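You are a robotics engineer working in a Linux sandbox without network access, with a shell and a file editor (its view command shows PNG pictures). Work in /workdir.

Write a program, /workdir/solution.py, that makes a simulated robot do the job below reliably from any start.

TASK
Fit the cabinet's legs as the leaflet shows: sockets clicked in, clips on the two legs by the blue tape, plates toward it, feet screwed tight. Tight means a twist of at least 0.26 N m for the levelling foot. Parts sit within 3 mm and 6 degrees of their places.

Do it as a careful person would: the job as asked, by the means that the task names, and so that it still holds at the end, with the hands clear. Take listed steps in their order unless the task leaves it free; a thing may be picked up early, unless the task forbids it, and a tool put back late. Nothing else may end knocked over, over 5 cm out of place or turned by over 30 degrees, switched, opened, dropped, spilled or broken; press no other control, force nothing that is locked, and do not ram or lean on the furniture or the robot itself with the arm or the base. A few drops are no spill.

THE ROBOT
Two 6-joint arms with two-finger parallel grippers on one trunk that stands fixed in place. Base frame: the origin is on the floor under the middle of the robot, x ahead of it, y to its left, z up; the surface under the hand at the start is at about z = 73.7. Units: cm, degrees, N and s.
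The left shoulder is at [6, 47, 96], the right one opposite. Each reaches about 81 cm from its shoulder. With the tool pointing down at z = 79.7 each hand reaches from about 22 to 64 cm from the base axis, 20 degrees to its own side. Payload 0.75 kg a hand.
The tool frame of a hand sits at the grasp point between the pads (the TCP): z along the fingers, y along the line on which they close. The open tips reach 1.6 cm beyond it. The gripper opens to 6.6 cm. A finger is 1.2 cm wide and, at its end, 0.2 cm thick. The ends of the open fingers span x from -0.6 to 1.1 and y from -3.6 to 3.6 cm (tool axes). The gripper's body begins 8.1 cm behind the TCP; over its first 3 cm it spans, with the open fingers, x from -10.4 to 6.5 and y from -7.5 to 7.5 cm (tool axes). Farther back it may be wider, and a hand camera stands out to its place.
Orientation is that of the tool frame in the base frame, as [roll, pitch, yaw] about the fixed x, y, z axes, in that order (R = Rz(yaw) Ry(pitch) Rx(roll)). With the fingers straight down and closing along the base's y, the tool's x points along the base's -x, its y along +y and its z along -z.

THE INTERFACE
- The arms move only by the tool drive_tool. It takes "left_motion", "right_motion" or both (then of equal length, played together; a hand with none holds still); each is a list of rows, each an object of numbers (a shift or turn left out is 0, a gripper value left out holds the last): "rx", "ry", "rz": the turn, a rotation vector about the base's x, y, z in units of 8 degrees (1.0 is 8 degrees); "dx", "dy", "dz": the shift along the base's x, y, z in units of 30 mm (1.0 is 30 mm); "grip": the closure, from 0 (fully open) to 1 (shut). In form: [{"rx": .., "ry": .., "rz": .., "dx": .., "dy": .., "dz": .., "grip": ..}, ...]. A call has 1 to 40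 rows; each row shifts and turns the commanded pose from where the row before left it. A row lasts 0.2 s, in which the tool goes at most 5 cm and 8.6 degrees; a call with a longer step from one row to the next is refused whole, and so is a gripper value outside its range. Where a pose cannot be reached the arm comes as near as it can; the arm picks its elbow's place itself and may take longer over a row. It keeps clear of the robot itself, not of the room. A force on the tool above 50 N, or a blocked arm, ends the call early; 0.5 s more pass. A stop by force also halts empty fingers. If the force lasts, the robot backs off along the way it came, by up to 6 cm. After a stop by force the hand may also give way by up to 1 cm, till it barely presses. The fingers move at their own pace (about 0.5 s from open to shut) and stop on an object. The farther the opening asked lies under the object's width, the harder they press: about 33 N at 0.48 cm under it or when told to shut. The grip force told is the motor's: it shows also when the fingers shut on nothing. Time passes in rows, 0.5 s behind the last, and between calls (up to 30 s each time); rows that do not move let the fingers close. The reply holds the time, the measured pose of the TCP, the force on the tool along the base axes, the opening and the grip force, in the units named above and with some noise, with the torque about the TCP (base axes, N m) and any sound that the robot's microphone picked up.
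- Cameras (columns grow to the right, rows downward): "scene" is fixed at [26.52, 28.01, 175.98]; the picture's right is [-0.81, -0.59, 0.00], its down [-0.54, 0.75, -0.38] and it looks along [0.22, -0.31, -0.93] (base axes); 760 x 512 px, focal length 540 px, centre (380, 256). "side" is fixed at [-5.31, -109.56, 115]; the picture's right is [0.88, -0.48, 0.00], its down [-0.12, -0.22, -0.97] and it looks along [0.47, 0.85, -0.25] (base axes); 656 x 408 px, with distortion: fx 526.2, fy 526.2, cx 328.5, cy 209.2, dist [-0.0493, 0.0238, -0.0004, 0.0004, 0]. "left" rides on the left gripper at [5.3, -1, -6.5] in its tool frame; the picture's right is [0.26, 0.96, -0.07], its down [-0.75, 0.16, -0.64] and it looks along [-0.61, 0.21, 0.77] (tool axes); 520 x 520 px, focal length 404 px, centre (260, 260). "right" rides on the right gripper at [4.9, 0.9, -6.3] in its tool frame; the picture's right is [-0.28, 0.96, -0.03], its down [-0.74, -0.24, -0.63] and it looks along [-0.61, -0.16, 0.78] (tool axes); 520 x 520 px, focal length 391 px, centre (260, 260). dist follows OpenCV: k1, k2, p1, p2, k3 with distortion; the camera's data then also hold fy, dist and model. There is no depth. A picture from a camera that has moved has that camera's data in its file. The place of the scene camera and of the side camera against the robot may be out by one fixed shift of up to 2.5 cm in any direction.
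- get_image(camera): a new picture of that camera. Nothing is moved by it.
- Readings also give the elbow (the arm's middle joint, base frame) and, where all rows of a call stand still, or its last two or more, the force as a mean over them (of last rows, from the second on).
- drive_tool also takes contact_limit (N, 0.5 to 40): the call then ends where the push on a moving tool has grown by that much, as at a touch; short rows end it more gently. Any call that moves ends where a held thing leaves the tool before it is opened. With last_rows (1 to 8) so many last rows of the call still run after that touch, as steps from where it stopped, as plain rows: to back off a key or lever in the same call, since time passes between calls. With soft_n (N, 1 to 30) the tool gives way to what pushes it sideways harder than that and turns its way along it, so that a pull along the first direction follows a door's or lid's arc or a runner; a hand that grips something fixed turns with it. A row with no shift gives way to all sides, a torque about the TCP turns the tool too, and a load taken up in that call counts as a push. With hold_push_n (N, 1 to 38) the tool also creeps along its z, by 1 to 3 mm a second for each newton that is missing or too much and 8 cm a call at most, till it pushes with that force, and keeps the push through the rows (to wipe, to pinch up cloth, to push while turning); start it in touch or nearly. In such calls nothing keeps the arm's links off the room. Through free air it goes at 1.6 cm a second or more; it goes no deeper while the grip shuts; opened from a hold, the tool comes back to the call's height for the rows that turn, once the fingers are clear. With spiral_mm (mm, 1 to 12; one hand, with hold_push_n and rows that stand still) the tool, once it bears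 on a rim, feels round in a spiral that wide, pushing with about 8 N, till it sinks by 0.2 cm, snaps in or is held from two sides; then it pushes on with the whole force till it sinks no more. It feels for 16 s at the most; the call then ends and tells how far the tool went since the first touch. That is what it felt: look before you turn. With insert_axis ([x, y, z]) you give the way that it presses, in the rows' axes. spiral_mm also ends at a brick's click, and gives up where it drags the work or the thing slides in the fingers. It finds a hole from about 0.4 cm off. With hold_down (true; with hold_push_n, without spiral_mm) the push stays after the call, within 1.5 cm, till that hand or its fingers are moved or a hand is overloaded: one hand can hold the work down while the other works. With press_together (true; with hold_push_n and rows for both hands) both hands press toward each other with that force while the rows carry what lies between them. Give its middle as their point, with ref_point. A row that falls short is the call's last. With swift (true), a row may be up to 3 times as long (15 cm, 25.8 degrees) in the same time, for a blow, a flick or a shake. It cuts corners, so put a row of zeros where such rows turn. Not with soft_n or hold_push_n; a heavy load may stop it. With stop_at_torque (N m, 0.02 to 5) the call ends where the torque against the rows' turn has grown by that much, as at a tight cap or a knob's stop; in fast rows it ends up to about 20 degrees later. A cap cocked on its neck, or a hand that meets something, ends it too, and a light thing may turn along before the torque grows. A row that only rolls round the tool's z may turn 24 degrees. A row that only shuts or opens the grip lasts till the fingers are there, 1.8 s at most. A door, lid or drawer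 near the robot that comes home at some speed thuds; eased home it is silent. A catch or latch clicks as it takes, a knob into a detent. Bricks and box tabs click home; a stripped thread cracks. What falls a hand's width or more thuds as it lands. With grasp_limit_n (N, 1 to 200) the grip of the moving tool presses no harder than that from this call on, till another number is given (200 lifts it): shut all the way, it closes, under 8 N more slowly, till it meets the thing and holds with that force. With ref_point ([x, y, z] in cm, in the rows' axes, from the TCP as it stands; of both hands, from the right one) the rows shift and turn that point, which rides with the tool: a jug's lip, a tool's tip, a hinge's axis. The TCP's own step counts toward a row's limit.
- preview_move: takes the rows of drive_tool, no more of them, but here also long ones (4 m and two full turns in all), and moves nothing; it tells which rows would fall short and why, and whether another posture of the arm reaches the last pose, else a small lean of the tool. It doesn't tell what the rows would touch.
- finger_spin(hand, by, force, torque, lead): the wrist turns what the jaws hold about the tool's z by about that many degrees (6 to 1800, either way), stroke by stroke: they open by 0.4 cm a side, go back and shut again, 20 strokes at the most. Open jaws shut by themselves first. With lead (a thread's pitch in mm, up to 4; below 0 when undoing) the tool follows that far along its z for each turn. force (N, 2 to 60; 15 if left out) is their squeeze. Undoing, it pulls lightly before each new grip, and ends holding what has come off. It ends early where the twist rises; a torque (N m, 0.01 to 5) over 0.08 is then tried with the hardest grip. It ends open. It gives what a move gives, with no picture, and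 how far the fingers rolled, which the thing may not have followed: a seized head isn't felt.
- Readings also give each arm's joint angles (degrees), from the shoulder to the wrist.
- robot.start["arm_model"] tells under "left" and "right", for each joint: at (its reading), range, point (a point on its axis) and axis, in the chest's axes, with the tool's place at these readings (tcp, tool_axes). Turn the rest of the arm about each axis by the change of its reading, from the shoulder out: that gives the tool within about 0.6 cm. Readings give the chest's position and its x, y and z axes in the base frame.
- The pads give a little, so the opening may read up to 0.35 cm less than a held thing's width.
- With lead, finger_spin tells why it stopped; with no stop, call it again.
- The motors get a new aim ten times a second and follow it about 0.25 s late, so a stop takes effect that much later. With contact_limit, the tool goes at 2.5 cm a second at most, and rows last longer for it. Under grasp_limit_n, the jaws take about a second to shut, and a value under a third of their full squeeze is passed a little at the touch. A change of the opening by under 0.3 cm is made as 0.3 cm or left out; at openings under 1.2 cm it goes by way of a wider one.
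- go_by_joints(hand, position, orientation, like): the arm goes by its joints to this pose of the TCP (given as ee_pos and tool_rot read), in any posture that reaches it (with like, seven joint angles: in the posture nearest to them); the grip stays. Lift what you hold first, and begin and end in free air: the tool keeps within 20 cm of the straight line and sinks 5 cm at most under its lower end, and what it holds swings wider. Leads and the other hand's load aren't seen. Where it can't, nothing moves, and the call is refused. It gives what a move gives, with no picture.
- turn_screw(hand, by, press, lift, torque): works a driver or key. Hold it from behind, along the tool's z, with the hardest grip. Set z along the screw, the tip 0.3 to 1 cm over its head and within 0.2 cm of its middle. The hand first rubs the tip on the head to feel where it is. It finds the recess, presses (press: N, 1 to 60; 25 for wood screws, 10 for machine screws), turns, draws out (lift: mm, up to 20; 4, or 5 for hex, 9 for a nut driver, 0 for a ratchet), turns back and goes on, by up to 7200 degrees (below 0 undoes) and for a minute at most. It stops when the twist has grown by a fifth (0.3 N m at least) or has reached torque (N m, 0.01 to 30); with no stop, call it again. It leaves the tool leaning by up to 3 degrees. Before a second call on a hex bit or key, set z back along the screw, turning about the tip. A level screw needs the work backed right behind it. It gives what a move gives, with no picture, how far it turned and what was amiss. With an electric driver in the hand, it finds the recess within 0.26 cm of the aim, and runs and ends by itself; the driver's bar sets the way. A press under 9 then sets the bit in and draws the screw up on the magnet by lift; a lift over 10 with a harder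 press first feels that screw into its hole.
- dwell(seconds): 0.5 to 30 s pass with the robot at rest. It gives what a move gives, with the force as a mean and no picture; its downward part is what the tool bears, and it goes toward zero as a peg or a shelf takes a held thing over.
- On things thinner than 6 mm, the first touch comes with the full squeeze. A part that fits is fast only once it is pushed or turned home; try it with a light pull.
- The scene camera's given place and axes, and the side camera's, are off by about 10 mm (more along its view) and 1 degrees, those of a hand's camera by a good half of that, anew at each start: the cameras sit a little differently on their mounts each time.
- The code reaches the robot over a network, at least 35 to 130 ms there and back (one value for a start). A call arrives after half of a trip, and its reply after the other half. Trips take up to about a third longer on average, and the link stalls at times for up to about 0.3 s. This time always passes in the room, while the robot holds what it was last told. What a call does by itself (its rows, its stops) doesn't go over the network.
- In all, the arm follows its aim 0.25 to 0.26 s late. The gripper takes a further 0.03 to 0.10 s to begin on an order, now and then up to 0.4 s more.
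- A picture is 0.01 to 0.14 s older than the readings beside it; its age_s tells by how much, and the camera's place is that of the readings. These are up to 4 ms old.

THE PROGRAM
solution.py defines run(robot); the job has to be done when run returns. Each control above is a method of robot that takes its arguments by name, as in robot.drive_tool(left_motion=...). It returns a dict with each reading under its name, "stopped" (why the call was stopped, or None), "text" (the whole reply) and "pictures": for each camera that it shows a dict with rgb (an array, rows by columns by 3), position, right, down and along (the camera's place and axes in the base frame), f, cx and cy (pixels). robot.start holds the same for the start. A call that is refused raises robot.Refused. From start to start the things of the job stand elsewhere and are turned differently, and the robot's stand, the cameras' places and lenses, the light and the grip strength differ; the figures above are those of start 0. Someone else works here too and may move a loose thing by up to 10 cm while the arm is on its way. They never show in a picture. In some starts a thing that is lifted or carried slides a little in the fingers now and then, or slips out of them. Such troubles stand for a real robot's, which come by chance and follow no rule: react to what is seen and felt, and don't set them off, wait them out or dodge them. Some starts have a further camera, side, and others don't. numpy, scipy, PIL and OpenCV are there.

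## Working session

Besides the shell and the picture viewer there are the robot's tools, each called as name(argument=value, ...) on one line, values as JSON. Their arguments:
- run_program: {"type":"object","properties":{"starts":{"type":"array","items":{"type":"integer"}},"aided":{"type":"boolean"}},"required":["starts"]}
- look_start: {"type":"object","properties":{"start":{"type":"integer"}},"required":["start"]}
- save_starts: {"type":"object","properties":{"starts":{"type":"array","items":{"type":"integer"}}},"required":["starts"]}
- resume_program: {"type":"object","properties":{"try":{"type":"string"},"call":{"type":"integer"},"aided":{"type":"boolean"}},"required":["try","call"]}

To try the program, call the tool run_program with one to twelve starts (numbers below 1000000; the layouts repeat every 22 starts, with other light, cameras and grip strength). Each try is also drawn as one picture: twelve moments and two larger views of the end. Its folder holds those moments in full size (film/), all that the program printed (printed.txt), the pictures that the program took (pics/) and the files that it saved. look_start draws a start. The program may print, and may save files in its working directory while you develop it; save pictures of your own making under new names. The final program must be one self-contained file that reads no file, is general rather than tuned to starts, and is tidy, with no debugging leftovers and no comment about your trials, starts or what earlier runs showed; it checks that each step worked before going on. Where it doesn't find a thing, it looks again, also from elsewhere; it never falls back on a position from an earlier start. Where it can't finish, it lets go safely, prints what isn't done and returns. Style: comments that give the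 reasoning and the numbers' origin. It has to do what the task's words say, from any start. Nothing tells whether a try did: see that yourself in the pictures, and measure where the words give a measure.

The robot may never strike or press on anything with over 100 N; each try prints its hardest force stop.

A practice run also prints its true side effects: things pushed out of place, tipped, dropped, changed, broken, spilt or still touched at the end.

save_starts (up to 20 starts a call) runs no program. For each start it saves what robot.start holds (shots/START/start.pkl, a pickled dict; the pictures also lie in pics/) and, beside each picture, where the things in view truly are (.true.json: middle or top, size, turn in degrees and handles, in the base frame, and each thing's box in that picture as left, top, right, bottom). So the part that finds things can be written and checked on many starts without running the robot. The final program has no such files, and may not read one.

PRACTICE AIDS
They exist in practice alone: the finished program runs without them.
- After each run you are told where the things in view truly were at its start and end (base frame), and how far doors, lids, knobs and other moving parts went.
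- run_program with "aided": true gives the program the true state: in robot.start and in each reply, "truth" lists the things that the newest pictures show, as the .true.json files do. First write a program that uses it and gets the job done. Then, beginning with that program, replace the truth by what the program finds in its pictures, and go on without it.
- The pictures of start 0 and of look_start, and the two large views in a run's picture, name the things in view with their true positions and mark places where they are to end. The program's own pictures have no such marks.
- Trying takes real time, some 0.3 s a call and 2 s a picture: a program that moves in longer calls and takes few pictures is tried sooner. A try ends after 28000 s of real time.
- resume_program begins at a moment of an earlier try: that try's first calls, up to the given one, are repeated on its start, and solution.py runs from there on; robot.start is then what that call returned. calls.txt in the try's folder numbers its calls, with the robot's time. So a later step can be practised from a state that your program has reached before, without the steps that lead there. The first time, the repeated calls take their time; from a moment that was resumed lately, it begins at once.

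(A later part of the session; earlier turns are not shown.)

```bash
cd /workdir && cat src/20_arm.py && cat mkresume.py && cat /tmp/main1.py && cat lg.sh && cat build.sh
```

```text
# ---------------------------------------------------------------------------
# The arms
# ---------------------------------------------------------------------------

JOINTS = [0, 1, 3, 4, 5, 6]  # the third of the seven readings is a joint that can't move
OPENING = 6.6
FINGER_REACH = 1.75  # beyond the TCP, at the openings used here
STRAIGHTEST = 24.0  # least bend of the elbow: straighter, the arm no longer follows its rows
STAND_EDGE = 16.3  # the x behind which, by preview_move, a hand at table height would meet the robot's stand
WRIST_RADIUS = 5.0
# The corners of the gripper's body, from the robot's description.
HAND_CORNERS = np.array([[6.5, 0, -8.1, 1], [4, 7.5, -8.1, 1], [4, -7.5, -8.1, 1], [-10.4, 0, -8.1, 1]]).T
# The servos, measured as command minus reading in slow free moves and in touch:
LINK_WEIGHTS = (7.8, 6.9, 8.8)  # N: upper arm, forearm, hand
SAG = np.array([0, 0.165, 0.17, 0.4, 0.4, 0])  # degrees per N m of that weight
STICTION = np.array([0.28, 0.05, 0.4, 0.15, 0.15, 0.29])  # degrees; see Arm.aim
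STIFFNESS = np.array([0.75, 4.6, 4.0, 1.4, 1.4, 0.18])  # N m per degree


class Link:
    """The robot, its newest readings and the sounds heard."""

    def __init__(self, robot):
        self.robot, self.last, self.heard = robot, robot.start, ""

    def call(self, control, **arguments):
        self.last = getattr(self.robot, control)(**arguments)
        self.heard += " ".join(line for line in self.last["text"].lower().split("\n")
                               if not line.startswith(("left", "right", "chest", "t:")))
        return self.last

    def picture(self, camera):
        return self.robot.get_image(camera=camera)["pictures"][camera]


class Arm:
    """One arm: its kinematics as read and as they truly are, and moves that allow for its soft joints."""

    def __init__(self, link, side):
        self.link, self.side = link, side
        start = link.robot.start
        model = start["arm_model"][side]
        points = np.array(model["point"]) + np.round(start["chest position"], 1)
        self.shoulder = points[1]
        upper, fore = points[3] - points[1], points[5] - points[3]
        self.lengths = norm(upper), norm(fore), norm(np.subtract(model["tcp"], model["point"][5]))
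        self.crook = np.degrees(np.arccos(unit(upper) @ unit(fore))) - model["at"][3]
        self.sense = np.sign(model["axis"][0][2])  # the left arm counts its three rolls backward
        self.limits = np.array(model["range"])[JOINTS]
        self.bracket = inv(self.forward(np.array(model["at"])[JOINTS])) @ camera_pose(start["pictures"][side])
        self.upper_ray = unit(np.array([0, -start["pictures"][side]["cy"], start["pictures"][side]["f"]]))
        # What calibration finds: the joints' zero errors, the arm's true base, the camera's true seat.
        self.zero, self.base, self.mount = np.zeros(6), np.eye(4), self.bracket
        self.command = self.forward(self.q)  # rows are relative, so their sum is kept here
        self.trim = np.zeros(6)  # what the servo model misses; learnt while settling
        self.drift = np.zeros(6)  # the way in which each joint was last driven
        self.load = None  # the thing in the fingers, with its pose in the tool's frame
        self.failures = []  # poses that the tool didn't get to

    # Kinematics

    def chain(self, q):
        """The tool's pose, and each joint's axis and a point on it."""
        waist = rot_z(self.sense * q[0])
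        elbow = self.shoulder + waist @ rot_y(q[1] - self.crook)[:, 2] * self.lengths[0]
        fore = waist @ rot_y(q[1] + q[2]) @ rot_z(self.sense * q[3])
        wrist = elbow + fore[:, 2] * self.lengths[1]
        hand = fore @ rot_y(q[4]) @ rot_z(self.sense * q[5])
        axes = [UP * self.sense, waist[:, 1], waist[:, 1],
                fore[:, 2] * self.sense, fore[:, 1], hand[:, 2] * self.sense]
        points = [self.shoulder, self.shoulder, elbow, wrist, wrist, wrist]
        return frame(wrist + hand[:, 2] * self.lengths[2], hand), np.array(axes), np.array(points)

    def forward(self, q):
        return self.chain(q)[0]

    def span(self, bend):
        upper, fore, _ = self.lengths
        return np.sqrt(upper ** 2 + fore ** 2 + 2 * upper * fore * np.cos(np.radians(bend)))

    def wrist(self, poses):
        """From the shoulder to the wrist, at one true pose of the tool or many."""
        return poses[..., :3, 3] - poses[..., :3, 2] * self.lengths[2] - carry(self.base, self.shoulder)

    def slack(self, poses):
        """How much farther the arm could stretch."""
        return self.span(STRAIGHTEST) - norm(self.wrist(poses), axis=-1)

    def strain(self, poses, most_twist=120.0, spare=1.0):
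        """How unwelcome poses are: leaning, twisted, stretched. It is infinite where the arm can't go.

        Plans keep some spare, so that they stay possible when a closer look shifts them."""
        wrist, fingers, slack = self.wrist(poses), poses[..., :3, 2], self.slack(poses)
        out = np.arctan2(wrist[..., 1], wrist[..., 0])
        slant, fold = np.arccos(unit(wrist)[..., 2]), np.arccos(np.minimum(norm(wrist, axis=-1) / self.span(0), 1))
        fore, under = (np.stack([np.sin(drop) * np.cos(out), np.sin(drop) * np.sin(out), np.cos(drop)], axis=-1)
                       for drop in (slant + fold, slant + fold + np.pi / 2))
        pitch = np.degrees(np.arccos(np.clip((fore * fingers).sum(axis=-1), -1, 1)))
        twist = np.abs(wrap(np.degrees(np.arctan2(poses[..., 1, 1], poses[..., 0, 1]) - out) - 90))
        lean = np.degrees(np.arccos(np.clip(-fingers[..., 2], -1, 1)))
        bent = (pitch > 17 + 5 * spare) & (pitch < 120 - 3 * spare)  # a straight wrist is singular
        bent &= ((under * fingers).sum(axis=-1) > -0.1) & (np.degrees(slant - fold) + self.crook < self.limits[1, 1])
        nearest = np.minimum((poses[..., 0, :] @ HAND_CORNERS).min(axis=-1),
                             self.shoulder[0] + wrist[..., 0] - WRIST_RADIUS)
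        possible = (slack > 0.1 + 0.5 * spare) & bent & (twist < most_twist) & (nearest > STAND_EDGE + spare)
        costs = lean / 12 + (twist / 70) ** 2 + 0.7 * np.maximum(2.5 - slack, 0)
        for failed in self.failures:  # so that the next try is made another way
            costs = costs + 5 * (norm((poses - failed) @ HAND_CORNERS, axis=-2).max(axis=-1) < 4)
        return np.where(possible, costs, np.inf)

    def eased(self, pose):
        """The pose, leaning outward as much more as it takes to reach it."""
        for _ in range(20):
            if self.slack(pose) > 0.3:
                break
            pose = frame(pose[:3, 3], rot(toward(self.outward(pose[:3, 3]) - 90) * 1.5) @ pose[:3, :3])
        return pose

    def joints(self, pose):
        """The readings at which the tool truly has this pose, or comes nearest to it."""
        pose = inv(self.base) @ pose
        upper, fore, hand = self.lengths
        wrist = pose[:3, 3] - pose[:3, 2] * hand - self.shoulder
        span = min(norm(wrist), self.span(STRAIGHTEST - 1))
        bend = np.arccos((span ** 2 - upper ** 2 - fore ** 2) / (2 * upper * fore))
        rise = np.arctan2(norm(wrist[:2]), wrist[2]) - np.arctan2(fore * np.sin(bend), upper + fore * np.cos(bend))
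        waist = heading(wrist)
        rest = (rot_z(waist) @ rot_y(np.degrees(rise + bend))).T @ pose[:3, :3]
        roll, pitch = heading(rest[:, 2]), tilt_of(rest)
        spin = yaw_of((rot_z(roll) @ rot_y(pitch)).T @ rest)
        return np.array([self.sense * waist, np.degrees(rise) + self.crook, np.degrees(bend) - self.crook,
                         self.sense * roll, pitch, self.sense * spin]) - self.zero

    def outward(self, point):
        return heading(point[:2] - self.shoulder[:2])

    def wound(self, pose, axis):
        """How far the hand is turned about a plumb axis, from facing outward."""
        return wrap(heading(pose[:3, 1]) - 90 - self.outward(axis))

    def looking(self, axes, target, distance):
        """The tool pose that shows the target amid the part of the picture that the fingers leave free."""
        eye = self.mount[:3, 3]
        tips, rim = unit(UP * FINGER_REACH - eye), self.mount[:3, :3] @ self.upper_ray
        ray = unit(rim + (tips - rim) * max(0.62, 0.3 / norm(tips - rim)))  # a part spans up to 0.5 radians
        return frame(target - axes @ (eye + ray * distance), axes)

    # Readings

    def reading(self, name):
        return np.array(self.link.last[f"{self.side}_{name}"], float)

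    @property
    def q(self):
        """The joints. They are told to 0.1 degree (1 mm at the tool), so the finer pose reading refines them."""
        q = self.reading("joint angles")[JOINTS]
        pose, axes, points = self.chain(q)
        read = Rotation.from_euler("xyz", self.reading("tool_rot"), degrees=True).as_matrix()
        rates = np.vstack([5 * np.radians(np.cross(axes, pose[:3, 3] - points)).T, axes.T, np.eye(6)])
        gaps = np.r_[5 * (self.reading("ee_pos") - pose[:3, 3]), rotvec(read @ pose[:3, :3].T), np.zeros(6)]
        return q + np.linalg.lstsq(rates, gaps, rcond=None)[0]

    @property
    def tool(self):
        return self.base @ self.forward(self.q + self.zero)

    @property
    def gap(self):
        return float(self.reading("finger_gap"))

    @property
    def empty(self):
        return self.gap < 0.8

    @property
    def twist(self):
        """The clockwise torque on what the fingers hold; about their axis, only the last joint's friction is in it."""
        return float(-self.reading("torque") @ self.tool[:3, 2] / -self.tool[2, 2])

    # The servos

    def weight_torques(self, q):
        pose, axes, points = self.chain(q)
        middles = [(points[1] + points[2]) / 2, (points[2] + points[3]) / 2, 0.55 * points[3] + 0.45 * pose[:3, 3]]
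        torques = np.zeros(6)
        for middle, weight, count in zip(middles, LINK_WEIGHTS, (2, 3, 6)):
            torques[:count] -= weight * np.cross(axes, middle - points)[:count, 2] / 100
        return torques

    def aim(self, q, drift):
        """The joint command that comes to rest at q when driven the ways of drift."""
        torques = self.weight_torques(q)
        stiction = STICTION + [0, 0.095 * abs(torques[1]), 0, 0, 0, 0]  # the shoulder's grows with its load
        return q - SAG * torques + stiction * drift + self.trim

    def lead(self, q, force):
        """How far the command has to lie beyond the joints for the tool to exert this force."""
        pose, axes, points = self.chain(q)
        return np.cross(axes, pose[:3, 3] - points) @ force / 100 / STIFFNESS

    def rows(self, commands, grip=None, swift=False):
        rows = []
        for q in commands:
            first, goal = self.command, self.forward(q)
            turn = norm(rotvec(goal[:3, :3] @ first[:3, :3].T)) / (3 if swift else 1)
            count = int(max(norm(goal[:3, 3] - first[:3, 3]) / 4.9, turn / 8.4)) + 1  # a row's limits
            for i in range(count):
                pose = between(first, goal, (i + 1) / count)
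                step = np.r_[(pose[:3, 3] - self.command[:3, 3]) / 3,
                             rotvec(pose[:3, :3] @ self.command[:3, :3].T) / 8]
                rows.append(dict(zip(("dx", "dy", "dz", "rx", "ry", "rz"), step.tolist())))
                self.command = pose
        if grip is not None:
            rows[0]["grip"] = closure(grip)
        return rows

    def drive(self, rows, **options):
        for first in range(0, len(rows), 40):
            reply = self.link.call("drive_tool", **{f"{self.side}_motion": rows[first:first + 40]}, **options)
            if reply["stopped"]:
                self.command = None
                raise Stopped(f"the {self.side} arm was stopped ({reply['stopped']})")

    def play(self, commands, grip=None, **options):
        self.drive(self.rows(commands, grip, options.get("swift")), **options)

    def track(self, poses, push=0.0, way=-UP):
        """Joint commands along true poses, with a push. Each joint is led by its stiction the way it has to go."""
        commands, last = [], self.q
        for pose in poses:
            q = self.joints(pose)
            moves = np.abs(q - last) > 0.06
            self.drift = np.where(moves, np.sign(q - last), self.drift * 0.6)
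            last = np.where(moves, q, last)
            commands.append(self.aim(q, self.drift) + self.lead(q, way * push))
        return commands

    def path(self, goals, pace):
        """Poses, one a row, on straight lines through the goals; pace (cm a row) eases off at both ends."""
        poses = [self.tool] + list(goals)
        lengths = [max(norm(b[:3, 3] - a[:3, 3]), norm(rotvec(b @ inv(a))) * pace / 7.5, 1e-3)
                   for a, b in zip(poses, poses[1:])]
        marks = np.r_[0, np.cumsum(lengths)]
        count = int(marks[-1] / pace) + 3
        steps = np.minimum(np.minimum(np.arange(count) + 1, (count - np.arange(count)) ** 1.5 / 2.5), 2)
        places = np.interp(np.cumsum(steps) / steps.sum() * marks[-1], marks, np.arange(len(poses)))
        legs = np.minimum(places.astype(int), len(goals) - 1)
        return [between(poses[i], poses[i + 1], place - i) for i, place in zip(legs, places)]

    def sweep(self, a, b):
        """Poses on the line from a to b, turning as the joints would, so never through the wrist's stop."""
        first, last = self.joints(a), self.joints(b)
        return [self.eased(frame(between(a, b, share)[:3, 3],
                                 (self.base @ self.forward(first + (last - first) * share + self.zero))[:3, :3]))
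                for share in np.linspace(0, 1, 7)]

    # Moves

    def move(self, *goals, pace=3.5, grip=None, **options):
        try:
            self.play(self.track(self.path(goals, pace)), grip, **options)
        except Stopped:
            self.failures.append(goals[-1])
            raise
        gap = to_six(inv(self.forward(self.q)) @ self.command)
        if norm(gap[:3]) > 9 or norm(gap[3:]) > 20:  # twice what sag and stiction open up
            self.command = None
            raise Trouble(f"the {self.side} arm didn't follow")

    def settle(self, goal, within=0.06, point=(0, 0, 0), tries=8):
        """Works the tool's point to within that many cm of its goal, sideways, and tells whether it got there.

        Only in free air."""
        target = self.joints(goal)
        for attempt in range(tries + 1):
            tool, miss = self.tool, target - self.q
            off = carry(goal, point) - carry(tool, point)
            self.trim = np.clip(self.trim + 0.6 * np.clip(miss, -1, 1) * np.abs(self.drift), -1.2, 1.2)
            near = max(norm(off[:2]), abs(off[2]) / 2.5, norm(rotvec(goal @ inv(tool))) / 10) < within
            if near or attempt == tries:
                return near
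            self.drift = np.sign(miss) * (np.abs(miss) > np.array([0.5, 1.5, 1.0, 1.7, 1.7, 4.0]) * within)
            self.play([self.aim(target, self.drift)])

    def confirm(self, goal, within, complaint):
        if norm((self.tool - goal)[:3, 3]) > within:
            self.failures.append(goal)
            raise Trouble(complaint)

    def jump(self, goal):
        """Goes to a true pose by an absolute order, after which the command is known exactly."""
        pose = self.forward(self.aim(self.joints(goal), 0))
        angles = Rotation.from_matrix(pose[:3, :3]).as_euler("xyz", degrees=True)
        self.link.call("go_by_joints", hand=self.side, position=pose[:3, 3].tolist(), orientation=angles.tolist(),
                       like=np.insert(self.joints(goal), 2, 0).tolist())
        self.command = pose

    def push(self, pose, force):
        """Bears straight down with that many newtons, where the tool is at or near the pose."""
        q = self.joints(pose)
        self.drift = np.clip(self.lead(q, -UP * force) / 0.3, -1, 1)
        self.play([self.aim(q, self.drift) + self.lead(q, -UP * force)] * 2)

    def relax(self):
        """Takes the force off whatever the tool touches, so that nothing springs when the fingers open."""
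        self.drift = np.zeros(6)
        self.play([self.aim(self.q, 0)] * 2)

        self.drive([{"grip": closure(opening)}, {"dx": 0.0}])

    def back_off(self):
        """Rises 3 cm by plain rows, then makes the command known again; a stopped call leaves it unknown."""
        self.drive([{"dz": 0.2}] * 5)
        self.trim = np.zeros(6)
        self.jump(self.eased(self.tool))


def closure(opening):
    return float(np.clip(1 - opening / OPENING, 0, 1))


def camera_pose(picture):
    axes = np.array([picture["right"], picture["down"], picture["along"]], float).T
    return frame(picture["position"], Rotation.from_matrix(axes).as_matrix())



"""mkresume.py RUN CALL [main.py]: builds solution.py to go on from that call. Uses s_CALL.pkl if there, else log + last picture."""
import sys,glob,pickle,base64,re,os,subprocess,numpy as np
run,call=sys.argv[1],int(sys.argv[2]); D=glob.glob(f'runs/{run}*')[0]; start=int(re.search(r'start(\d+)',D)[1])
if os.path.exists(f'{D}/s_{call}.pkl'): st=pickle.load(open(f'{D}/s_{call}.pkl','rb'))
else:
    L=open(D+'/log.txt').read().split('\n'); L=[l for l in L if (m:=re.match(r' *\d+ #(\d+) c(\d+)',l)) and int(m[2])<=call]
    n=int(re.match(r' *\d+ #(\d+)',L[-1])[1]); d=pickle.load(open(D+'/p_%03d.pkl'%n,'rb'))
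    S=sorted(glob.glob(D+'/s_*.pkl'))
    if S: st=pickle.load(open(S[-1],'rb'))
    else:
        s=pickle.load(open(f'shots/{start}/start.pkl','rb'))
        for p in s['pictures'].values(): p['rgb']=p['rgb'].shape
        v=np.array([float(x) for x in re.search(r'calibrated \[(.*?)\]','\n'.join(L))[1].split()]); e=re.search(r'survey (\S+) (\S+)','\n'.join(L))
        st=dict(start=s,values=v,edge=(float(e[1]),float(e[2])))
    st.update(things=d['things'],scale=d['scale'],done=None)
    if 'scene_pose' not in st:
        st['scene_pose']=[p['pose'] for k in range(n,0,-1) for p in [pickle.load(open(D+'/p_%03d.pkl'%k,'rb'))] if p['cam']=='scene'][0]
open('/tmp/res.py','w').write(f'STATE=pickle.loads(__import__("base64").b64decode({base64.b64encode(pickle.dumps(st))!r}))\n'+(open(sys.argv[3]).read() if len(sys.argv)>3 else ''))
subprocess.run(['./build.sh','dev','/tmp/res.py'])
def run(robot):
    job = Job(robot)
    for arm in job.arms: arm.jump(arm.tool)
    print(job.attempt("back right foot", job.fit, "foot", "back right", tries=6))
    job.park()
#!/bin/bash
# lg.sh run from_pattern count
f=$(ls -d runs/$1* | head -1)/log.txt
grep -A${3:-30} -m1 -- "$2" $f | grep -v '  block \|survey' | sed 's/ goal az.*ln [0-9]*//; s/ sl [0-9.-]*//' | cut -c1-${4:-150}
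#!/bin/bash
# build.sh dev|final
cd /workdir
if [ "$1" = final ]; then cat src/*.py | grep -v '#DEV' > solution.py; else cat src/*.py exp/hooks.py $2 > solution.py; fi
python3 -m py_compile solution.py
```

```bash
cd /workdir && cat src/60_bench.py
```

```text
# ---------------------------------------------------------------------------
# The bench: what is where, and the looks that keep this true
# ---------------------------------------------------------------------------

KIT = {"socket": 4, "leg": 4, "clip": 2, "foot": 4}
# The least likeness in the scene picture, where clutter reaches 0.7 (0.4 for the clip's thin outline).
SURE = {"socket": 0.78, "leg": 0.72, "clip": 0.42, "foot": 0.8}
PANEL_DOUBT = (1.0, 1.0, 0.05, 0.2, 0.2, 3.0)
# Ahead of a shoulder and inward from it; a look takes in 8 cm before such a place, and 15 cm beyond and beside it.
SEARCH_PLACES = ((29, -4), (44, -4), (57, 0), (54, 20), (40, 20), (29, 20), (30, 42), (50, 42))


@functools.lru_cache
def hand_points(opening):
    """Points on the hand's underside: the fingers, the cross that its body forms, the camera."""
    half, points = opening / 2, []
    for share in np.linspace(0, 1, 12):
        width, thickness = 0.6 + 1.9 * share, min(0.3 + 4.8 * share, 4.2)
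        finger = oblong(-width, width, half, half + thickness, 1.8 - 9.9 * share)
        points += [finger, finger * [1, -1, 1]]
    body = [oblong(-4, 4, -7.5, 7.5, -8.1), oblong(-10.4, 6.5, -2.5, 2.5, -8.1), oblong(4, 6.8, -2.3, 2.3, -5.4)]
    return np.vstack(points + [along(face, 1.2)[0] for face in body])


class Bench:
    def __init__(self, robot):
        self.link = Link(robot)
        self.arms = [Arm(self.link, side) for side in ("left", "right")]
        self.shapes, self.panel, self.edge, self.scene_pose = None, None, None, None
        self.blocks, self.loose = {}, []
        self.fitted = {corner: {} for corner in CORNERS}  # by kind, with poses in the panel's frame
        self.done = set()  # (kind, corner) of those that were found to sit right
        self.setbacks = 0  # how many tries in a row have gone wrong

    @property
    def scale(self):
        return self.panel.shape.scale

    @property
    def table(self):
        return self.panel.place[2] - PANEL[2] * self.scale

    @property
    def standoff(self):
        """How much farther off to look, so that a new try doesn't get the picture that has just failed."""
        return 2.5 * (self.setbacks % 3)

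    @property
    def boards(self):
        return [self.panel] + list(self.blocks.values())

    def stack(self, corner):
        return {kind: thing.at(self.panel.pose @ thing.pose) for kind, thing in self.fitted[corner].items()}

    def parts(self, but_near=None):
        """All parts on the bench, or those that aren't at or under the given point."""
        parts = self.loose + [thing for corner in CORNERS for thing in self.stack(corner).values()]
        return [part for part in parts
                if but_near is None or norm((part.place - but_near)[:2]) > 2.5 or part.place[2] > but_near[2] + 4]

    def missing(self, kind):
        """How many parts of this kind aren't known to be on the bench or in a hand."""
        known = self.parts() + [arm.load for arm in self.arms if arm.load]
        return KIT[kind] - sum(part.kind == kind for part in known)

    def clutter(self):
        """What spoils the outline of a dark load by lying behind it."""
        return self.parts() + [Thing(self.shapes["print"], self.panel.pose)]

    def arm_for(self, corner):
        return self.arms["right" in corner]

    def nearer_arm(self, place):
        return min(self.arms, key=lambda arm: norm(arm.shoulder - place))

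    def seat(self, kind, corner):
        """Where a part belongs, in the panel's frame."""
        height = {"socket": 0, "foot": self.shapes["socket"].height + self.shapes["leg"].height}
        return frame(np.array(CORNERS[corner]) * self.scale + UP * height.get(kind, self.shapes["socket"].height))

    def board_at(self, place):
        return next((board for board in self.boards if board.outside(place) < 0), None)

    @staticmethod
    def propped(kind, tilt):
        return any(abs(tilt - other) < 8 for other in PROPPED.get(kind, ()))

    def can_rest(self, part):
        """A part that seems propped up has to have its low end on the table."""
        low_end = min(part.place, part.top, key=lambda end: end[2])
        return not self.propped(part.kind, tilt_of(part.pose)) or self.board_at(low_end) is None

    def standing(self, kind, place, yaw, tilt=0):
        """A loose part with its middle over this place. Upright, it is in its block, or else on its stem."""
        board = None if self.propped(kind, tilt) else self.board_at(place)
        sunk = tilt == 0 and board is not None and board.kind == HOMES.get(kind)
        part = Thing(self.shapes[kind], frame(axes=rot_z(yaw) @ rot([tilt, 0, 0])), sunk)
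        level = (board.place[2] if board else self.table) - np.vstack(part.bodies)[:, 2].min()
        return part.at(shifted(part.pose, [*(place[:2] - part.middle[:2]), level]))

    def settled(self, part):
        """A part that was seen from afar, where its height hardly shows, brought to rest on what is under it."""
        if not part.fallen:
            return self.standing(part.kind, part.middle, yaw_of(part.pose))
        return self.standing(part.kind, part.middle, heading(part.pose[:3, 2]) + 90, tilt_of(part.pose))

    # Getting about

    def hazard(self, point):
        """How unwelcome it is to have a loose part here: if it drops, it may roll 11 cm, and so off the table.
        At the very edge, that counts as much as a hand that leans by 43 degrees."""
        return 0.03 * max(11 - carry(inv(self.edge), point)[0], 0) ** 2

    def room(self, pose, opening, at=None, load=None):
        """How far the hand and its load stay from everything, apart from what is at the point where they work."""
        hand = hand_points(min(opening, OPENING))
        points = carry(pose, np.vstack([hand] + ([body[::4] for body in load.bodies] if load else [])))
        body = carry(pose, hand[hand[:, 2] < -5])
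        gaps = [other.clearance(points) for other in self.parts(but_near=at) if norm((other.pose - pose)[:2, 3]) < 22]
        for board in self.boards:
            some = points if at is None or board.outside(at) > 0 else body
            gaps.append(np.maximum(board.outside(some), some[:, 2] - board.place[2]))
        return min(np.concatenate(gaps + [body[:, 2] - self.table]))

    def travel(self, arm, goal, grip=None):
        """Goes up, over everything near the way, and down to the goal, with the other arm out of the way."""
        for other in self.arms:
            if other is not arm and norm(other.tool[:3, 3] - self.rest(other)[:3, 3]) > 6:
                self.fly(other, self.rest(other))
        self.fly(arm, goal, grip)

    def fly(self, arm, goal, grip=None):
        here = arm.tool
        way = np.linspace(here[:2, 3], goal[:2, 3], 30)
        tops = [part.top[2] for part in self.parts() if norm(way - part.place[:2], axis=1).min() < 11]
        hang = norm(carry(arm.load.pose, -UP * arm.load.shape.stem)) if arm.load else 2.0
        level = max(tops + [TABLE_GUESS + 4]) + hang + 2.5
        if norm(way[-1] - way[0]) < 0.4:
            level = 0
        first, last = (arm.eased(raised(pose, max(level - pose[2, 3], 0))) for pose in (here, goal))
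        # A load goes slowly, so that it wouldn't fly off the table if it slipped out.
        arm.move(*arm.sweep(first, last), arm.eased(goal), pace=2.0 if arm.load else 4.3, grip=grip)

    @staticmethod
    def rest(arm):
        """Before its own shoulder, where it hides little of the table from the scene camera."""
        return frame(arm.shoulder + [18, np.sign(arm.shoulder[1]) * 7, 5], DOWN)

    def park(self):
        for arm in self.arms:
            if arm.command is None:
                arm.back_off()
            if norm(arm.tool[:3, 3] - self.rest(arm)[:3, 3]) > 3:
                self.fly(arm, self.rest(arm))

    # Looking

    def view(self, arm, margin=0.06):
        return View(self.link.picture(arm.side), arm.tool @ arm.mount, finger_bodies(arm.tool, arm.gap, margin))

    def look_at(self, arm, part, axes, distance=13.0):
        """A view of the whole part, with the tool's axes as given, from no nearer than the open hand has room."""
        for further in range(30):
            pose = arm.looking(axes, part.middle, distance + self.standoff + part.shape.height / 2 + further)
            axes = arm.eased(pose)[:3, :3]
            if pose[2, 3] > part.top[2] + 3.5 and arm.slack(pose) > 0.3 and self.room(pose, OPENING) > 1.2:
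                break
        self.travel(arm, pose, OPENING)
        return self.view(arm)

    def calibrate(self):
        self.park()
        picture = self.link.picture("scene")
        scene = View(picture, camera_pose(picture))
        rough, middle = panel_by_its_tape(scene), np.array([np.mean(WORK_AREA), 0, TABLE_GUESS])
        for arm in self.arms:
            if rough is None:
                self.travel(arm, arm.looking(leaning(arm.outward(middle), 0), middle, 55), OPENING)
                rough = panel_by_its_tape(self.view(arm, 0.7))
        if rough is None:
            raise Trouble("the panel isn't to be seen")
        calibration = Calibration(self.arms, *rough)
        calibration.misses(calibration.values)
        for arm in self.arms:
            sights = 0
            for look in LOOKS:
                self.travel(arm, look_pose(arm, calibration.panel, look), OPENING)
                view = self.view(arm, 0.7)
                radius, turn = (10, 9) if sights == 0 else (5, 6)
                fit = find_panel(view, calibration.panel, radius, turn, (4, 4, 3, 4, 4, 5))
                log("cal", arm.side, look, fit, to_six(inv(calibration.panel.pose) @ fit.pose))  #DEV
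                if fit.support > 0.85 and fit.count > 45:
                    calibration.add(arm, view, fit)
                    sights += 1
            if sights < 6:
                raise Trouble(f"the {arm.side} hand can't make out the panel")
        log("calibrated", calibration.values, calibration.misses(calibration.values)[41:].std())  #DEV
        if calibration.misses(calibration.values).std() > 3:
            raise Trouble("the looks at the panel disagree")
        self.panel = calibration.panel
        self.shapes = make_shapes(self.scale)
        # With the panel known, the scene camera's own error shows.
        guesses = [self.panel.at(spun(raised(self.panel.pose, height), turn))
                   for height in (-3, 0, 3) for turn in (-2, 0, 2)]
        pose = (peaks(scene, guesses, grid(8, 0.3), 2.0, scene.mask([]), 1) or [self.panel.pose])[0]
        fit = Fit(scene, self.panel.at(pose), (3, 3, 3, 1, 1, 1), (6, 4, 3, 2, 2))
        self.scene_pose = self.panel.pose @ inv(fit.pose) @ scene.pose

    def note_panel(self, pose):
        pose = upright([*pose[:2, 3], self.panel.place[2]], yaw_of(pose))
        for part in self.loose:
            if self.panel.outside(part.place) < 0:
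                part.pose = pose @ inv(self.panel.pose) @ part.pose
        self.panel = self.panel.at(pose)

    def panel_has_turned(self):
        fit = Fit(View(self.link.picture("scene"), self.scene_pose), self.panel, PANEL_DOUBT, (12, 8, 5, 3, 2))
        log("  turned?", fit, to_six(inv(self.panel.pose) @ fit.pose))  #DEV
        return fit.support < 0.3 or abs(yaw_of(inv(self.panel.pose) @ fit.pose)) > 2

    def survey(self):
        """Finds the panel, the blocks and all loose parts anew, in the scene picture."""
        self.park()
        view = View(self.link.picture("scene"), self.scene_pose)
        known = [part for part in self.loose if part.kind == "socket"]
        # Those that were put on the panel are kept, as a pale one hardly shows there from so far.
        self.loose = [part for part in self.loose if self.panel.outside(part.middle) < 0]
        fit = Fit(view, self.panel, PANEL_DOUBT, (4, 3, 2), self.parts())
        rough = panel_by_its_tape(view) if fit.support < 0.8 else None
        if rough:
            self.note_panel(rough[0])
            fit = Fit(view, self.panel, PANEL_DOUBT, (8, 5, 3, 2), self.parts())
        if fit.support < 0.6:
            raise Trouble("the panel isn't to be seen")
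        self.note_panel(fit.pose)
        if self.edge is None:
            self.edge = table_edge(view, self.table, self.panel)
        found = []
        for kind in ("socket", "clip", "leg", "foot"):  # a socket's hole is like a leg, a clip like a foot
            level = self.table + (BOARDS[HOMES[kind]][2] * self.scale if kind in HOMES else 0)
            guess = Thing(self.shapes[kind], frame([np.mean(WORK_AREA), 0, level]))
            most = len(found) + self.missing(kind)
            for mark, fit in spot(view, guess, 66, 12) if len(found) < most else []:
                new = self.unknown(view, fit.thing, self.parts()) and not near_any(fit.thing, found)
                if mark > SURE[kind] and new and len(found) < most:
                    found.append(fit.thing)
        for name in set(HOMES.values()):
            unseen = Thing(self.shapes[name], frame(UP * (self.table + BOARDS[name][2] * self.scale)))
            inside = [part for part in found if HOMES.get(part.kind) == name and self.panel.outside(part.place) > 0]
            block = find_block(view, self.blocks.pop(name, unseen), inside, found)
            if block:
                self.blocks[name] = block
        for thing in found:
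            pixel, yaw = view.project(thing.top)[None], yaw_of(thing.pose)
            part = self.standing(thing.kind, thing.place, yaw)
            if part.sunk:
                yaw = yaw_of(self.blocks[HOMES[thing.kind]].pose)
            elif part.kind == "socket" and known:
                yaw += quarter_turns(part, min(known, key=lambda other: norm(other.place - part.place)))
            self.loose.append(self.standing(thing.kind, view.on_level(pixel, part.top[2])[0], yaw))
        log("survey", self.edge[0, 3], yaw_of(self.edge), *self.boards, *self.loose)  #DEV

    def sight(self, view, guess, radius, least):
        """The guessed part within about radius, however it rests, if it has this share of a sure likeness; or None."""
        others, close = [part for part in self.parts() if part is not guess], radius < 2
        # In its block, it can't have fallen.
        tilts = [] if close and guess.sunk else RESTS[guess.kind] + PROPPED.get(guess.kind, ())
        guesses = [guess] + [self.standing(guess.kind, guess.middle, 0, tilt)
                             for tilt in tilts if abs(tilt - tilt_of(guess.pose)) > 14]
        doubt = LEVEL_DOUBT if close and not guess.fallen else FALLEN_DOUBT
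        fits = [fit for thing in guesses for mark, fit in spot(view, thing, radius, 1 if close else 8, others, doubt)
                if mark + fit.closeness > least * SURE[guess.kind] + 0.55 and self.can_rest(fit.thing)
                and (close or self.unknown(view, fit.thing, others))]
        best = min(fits, key=lambda fit: norm(fit.thing.middle - guess.middle) - 60 * fit.closeness, default=None)
        log("  sight", *[x for fit in fits for x in (fit, fit.closeness, int(tilt_of(fit.pose)))])  #DEV
        return best and best.thing

    def unknown(self, view, thing, others):
        """Whether a thing that was spotted is on the table, and isn't one of the others."""
        behind = view.read(view.mask(bodies_of(others)), view.project(thing.middle if thing.fallen else thing.top))
        return carry(inv(self.edge), thing.place)[0] > -2 and not behind and not near_any(thing, others)

    def search(self, kind, near=None):
        """Looks for a part that the scene picture doesn't show, with each hand over its side of the table."""
        places = [arm.shoulder + [ahead, -np.sign(arm.shoulder[1]) * inward, 0]
                  for arm in self.arms for ahead, inward in SEARCH_PLACES]
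        if near is not None:
            places = [near] + sorted(places, key=lambda place: norm((place - near)[:2]))
        for place in places:
            arm, part = self.nearer_arm(place), self.standing(kind, place, 0)
            for distance, radius in ((32.0, 15.0), (18.0, 1.9)):  # a second look confirms the first
                view = self.look_at(arm, part, leaning(arm.outward(part.place), 0), distance)
                part = self.sight(view, part, radius, 0.85)
                log("  search", place, part)  #DEV
                if part is None:
                    break
                part = self.settled(part)
            else:
                self.loose.append(part)
                return part
        raise Trouble(f"no loose {kind} is to be seen")

    def see_panel(self, view, others=()):
        """The panel's pose just as this view has it, so with the view's own small errors."""
        others = self.parts() + list(others)
        pose = self.with_sockets(view, Fit(view, self.panel, PANEL_DOUBT, (14, 8, 5, 3, 3), others), others, 0)
        if pose is None:
            pose = self.with_sockets(view, find_panel(view, self.panel, 3, 6, PANEL_DOUBT, others), others, 50)
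        if pose is None:
            raise Trouble("the panel isn't where it was")
        self.note_panel(pose)
        return pose

    def with_sockets(self, view, fit, others, least):
        """Refines a fit of the panel by the sockets on it; from near by, they tell more than its edge.

        Gives None if the picture speaks against it, or confirms fewer than the least number of points."""
        pose, weight, pull = fit.pose, fit.weight + np.diag(1 / np.square(PANEL_DOUBT)), np.zeros(6)
        fits = [fit]
        for corner, stack in self.fitted.items():
            if "socket" in stack:
                socket = stack["socket"].at(pose @ stack["socket"].pose)
                rest = [other for other in others if other.kind != "socket" or norm(other.place - socket.place) > 4]
                fit = max((Fit(view, socket, PANEL_DOUBT, reaches, rest, about=pose)
                           for reaches in ((14, 8, 5, 3, 3), (30, 20, 12, 6, 3, 3))), key=lambda fit: fit.closeness)
                if fit.support > 0.75 or ("socket", corner) in self.done:  # one that isn't done may stand high
                    fits.append(fit)
                if fit.support > 0.75:
                    weight = weight + fit.weight
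                    pull += fit.weight @ to_six(inv(pose) @ fit.pose @ inv(stack["socket"].pose))
        pose = pose @ from_six(np.linalg.solve(weight, pull))
        log("  panel", *[f for f in fits if f.count], to_six(inv(self.panel.pose) @ pose), self.panel.at(pose))  #DEV
        if fits[0].support > 0.8 and fits[0].count > 60:  # so much of the panel itself is proof enough
            fits = fits[:1]
        confirmed = sum(fit.support * fit.count for fit in fits)
        count = sum(fit.count for fit in fits if fit.count >= 12)
        # Things that stand beside an edge may spoil it; so less is asked where the panel is expected anyway.
        expected = norm((pose - self.panel.pose)[:3, 3]) < 0.5 and abs(yaw_of(inv(self.panel.pose) @ pose)) < 1.2
        return pose if confirmed >= max((0.45 if expected and least else 0.7) * count, least) else None

    def look_with_load(self, arm, tool, target):
        """Goes near the tool pose, to where the load doesn't hide the target, and sees the load and the panel.

        A dark load shows well only with the bare panel behind it."""
        view, best = View(self.link.robot.start["pictures"][arm.side], tool), (-np.inf, None)
        bodies = bodies_of(self.clutter())
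        ahead = unit(np.cross(tool[:3, 1], UP))
        least = min(self.room(raised(tool, 2.0), arm.gap, target, arm.load) - 0.2, 1.5)
        for forward, sideways, height in itertools.product((-6, -3, 0, 3), (-8, -5.5, -3, 0, 3, 5.5, 8), (3, 6, 9)):
            pose = shifted(tool, ahead * forward + tool[:3, 1] * sideways + UP * (height + self.standoff))
            load = arm.load.at(pose @ arm.load.pose)
            view.pose = pose @ arm.mount
            hidden = view.mask(finger_bodies(pose, arm.gap, 0.1) + load.bodies, 6)
            worth = -view.read(hidden, view.project(target + disc(2.4, 0))).mean()
            if load.shape.tint == DARK:
                pixels = view.project(carry(load.pose, disc(2.0, -load.shape.stem)))
                off_panel = self.panel.outside(view.on_level(pixels, self.panel.place[2])) > 0
                worth -= 2 * np.mean(off_panel | view.read(view.mask(bodies), pixels))
            worth -= 0.03 * norm([forward, sideways, height]) + max(1 - arm.slack(pose), 0)
            worth -= 0.04 * self.hazard(load.place)
            if worth > best[0]:  # the way on from there is straight
                room = min(self.room(between(pose, raised(tool, 2.0), share), arm.gap, target, arm.load)
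                           for share in (0, 0.3, 0.6))
                best = max(best, (worth - 3 * max(least - room, 0), pose), key=lambda pair: pair[0])
        self.travel(arm, best[1])
        self.check_load(arm)
        view = self.view(arm)
        self.see_load(arm, view)
        return view, self.see_panel(view)

    @staticmethod
    def check_load(arm):
        if arm.empty:
            raise Trouble(f"the {arm.load.kind} slipped out of the fingers")

    def see_load(self, arm, view):
        """Finds how the part lies in the fingers, where it may have slid or swung."""
        load = arm.load.at(arm.tool @ arm.load.pose)
        up, across = load.pose[:3, 2], arm.tool[:3, 1]
        ahead = unit(np.cross(across, up))
        grip = frame(carry(load.pose, UP * GRIPS[load.kind][0] * self.scale), np.c_[ahead, np.cross(up, ahead), up])
        turns = FLUTE_TURNS if load.kind in ("foot", "clip") else [0]
        others = self.clutter() if load.shape.tint == DARK else []
        load.sunk = load.kind == "leg"  # its tenon is left out until the body is found

        def best_fit(poses):
            return max((Fit(view, load.at(spun(pose, turn)), (0.3, 0.15, 0.3, 1.5, 4.0, 4.0), (12, 8, 5, 3, 3),
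                            others, pose @ inv(load.pose) @ grip) for pose in poses for turn in turns),
                       key=lambda fit: fit.closeness)

        fit = best_fit([load.pose])
        if fit.support < 0.85:
            swung = [load.at(grip @ frame(axes=rot_y(angle)) @ inv(grip) @ load.pose) for angle in range(-24, 25, 4)]
            pads, hidden = np.array([ahead, up, across]), view.mask(view.cover)
            poses = [pose for guess in swung for pose in peaks(view, [guess], grid(1.5, 0.1) @ pads, 3.5, hidden, 1)]
            # That search is misled where the hand's shadow makes a pale part dark; fits that begin near it aren't.
            moved = best_fit(poses + [shifted(load.pose, slide) for slide in grid(0.8, 0.35) @ pads])
            moved = max(moved, best_fit([moved.pose]), key=lambda fit: fit.closeness)
            if moved.closeness > fit.closeness + 0.08:
                fit = moved
        if load.kind == "leg":
            load.sunk = False
            fit = best_fit([spun(fit.pose, tenon_turn(view, fit.thing, others))])
        log("  load", fit, to_six(inv(grip) @ fit.pose @ inv(load.pose) @ grip), fit.thing)  #DEV
        if fit.support < 0.6:
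            raise Unseen(f"the {load.kind} can't be made out in the fingers")
        arm.load = load.at(inv(arm.tool) @ fit.pose)
        view.cover += fit.thing.bodies
```

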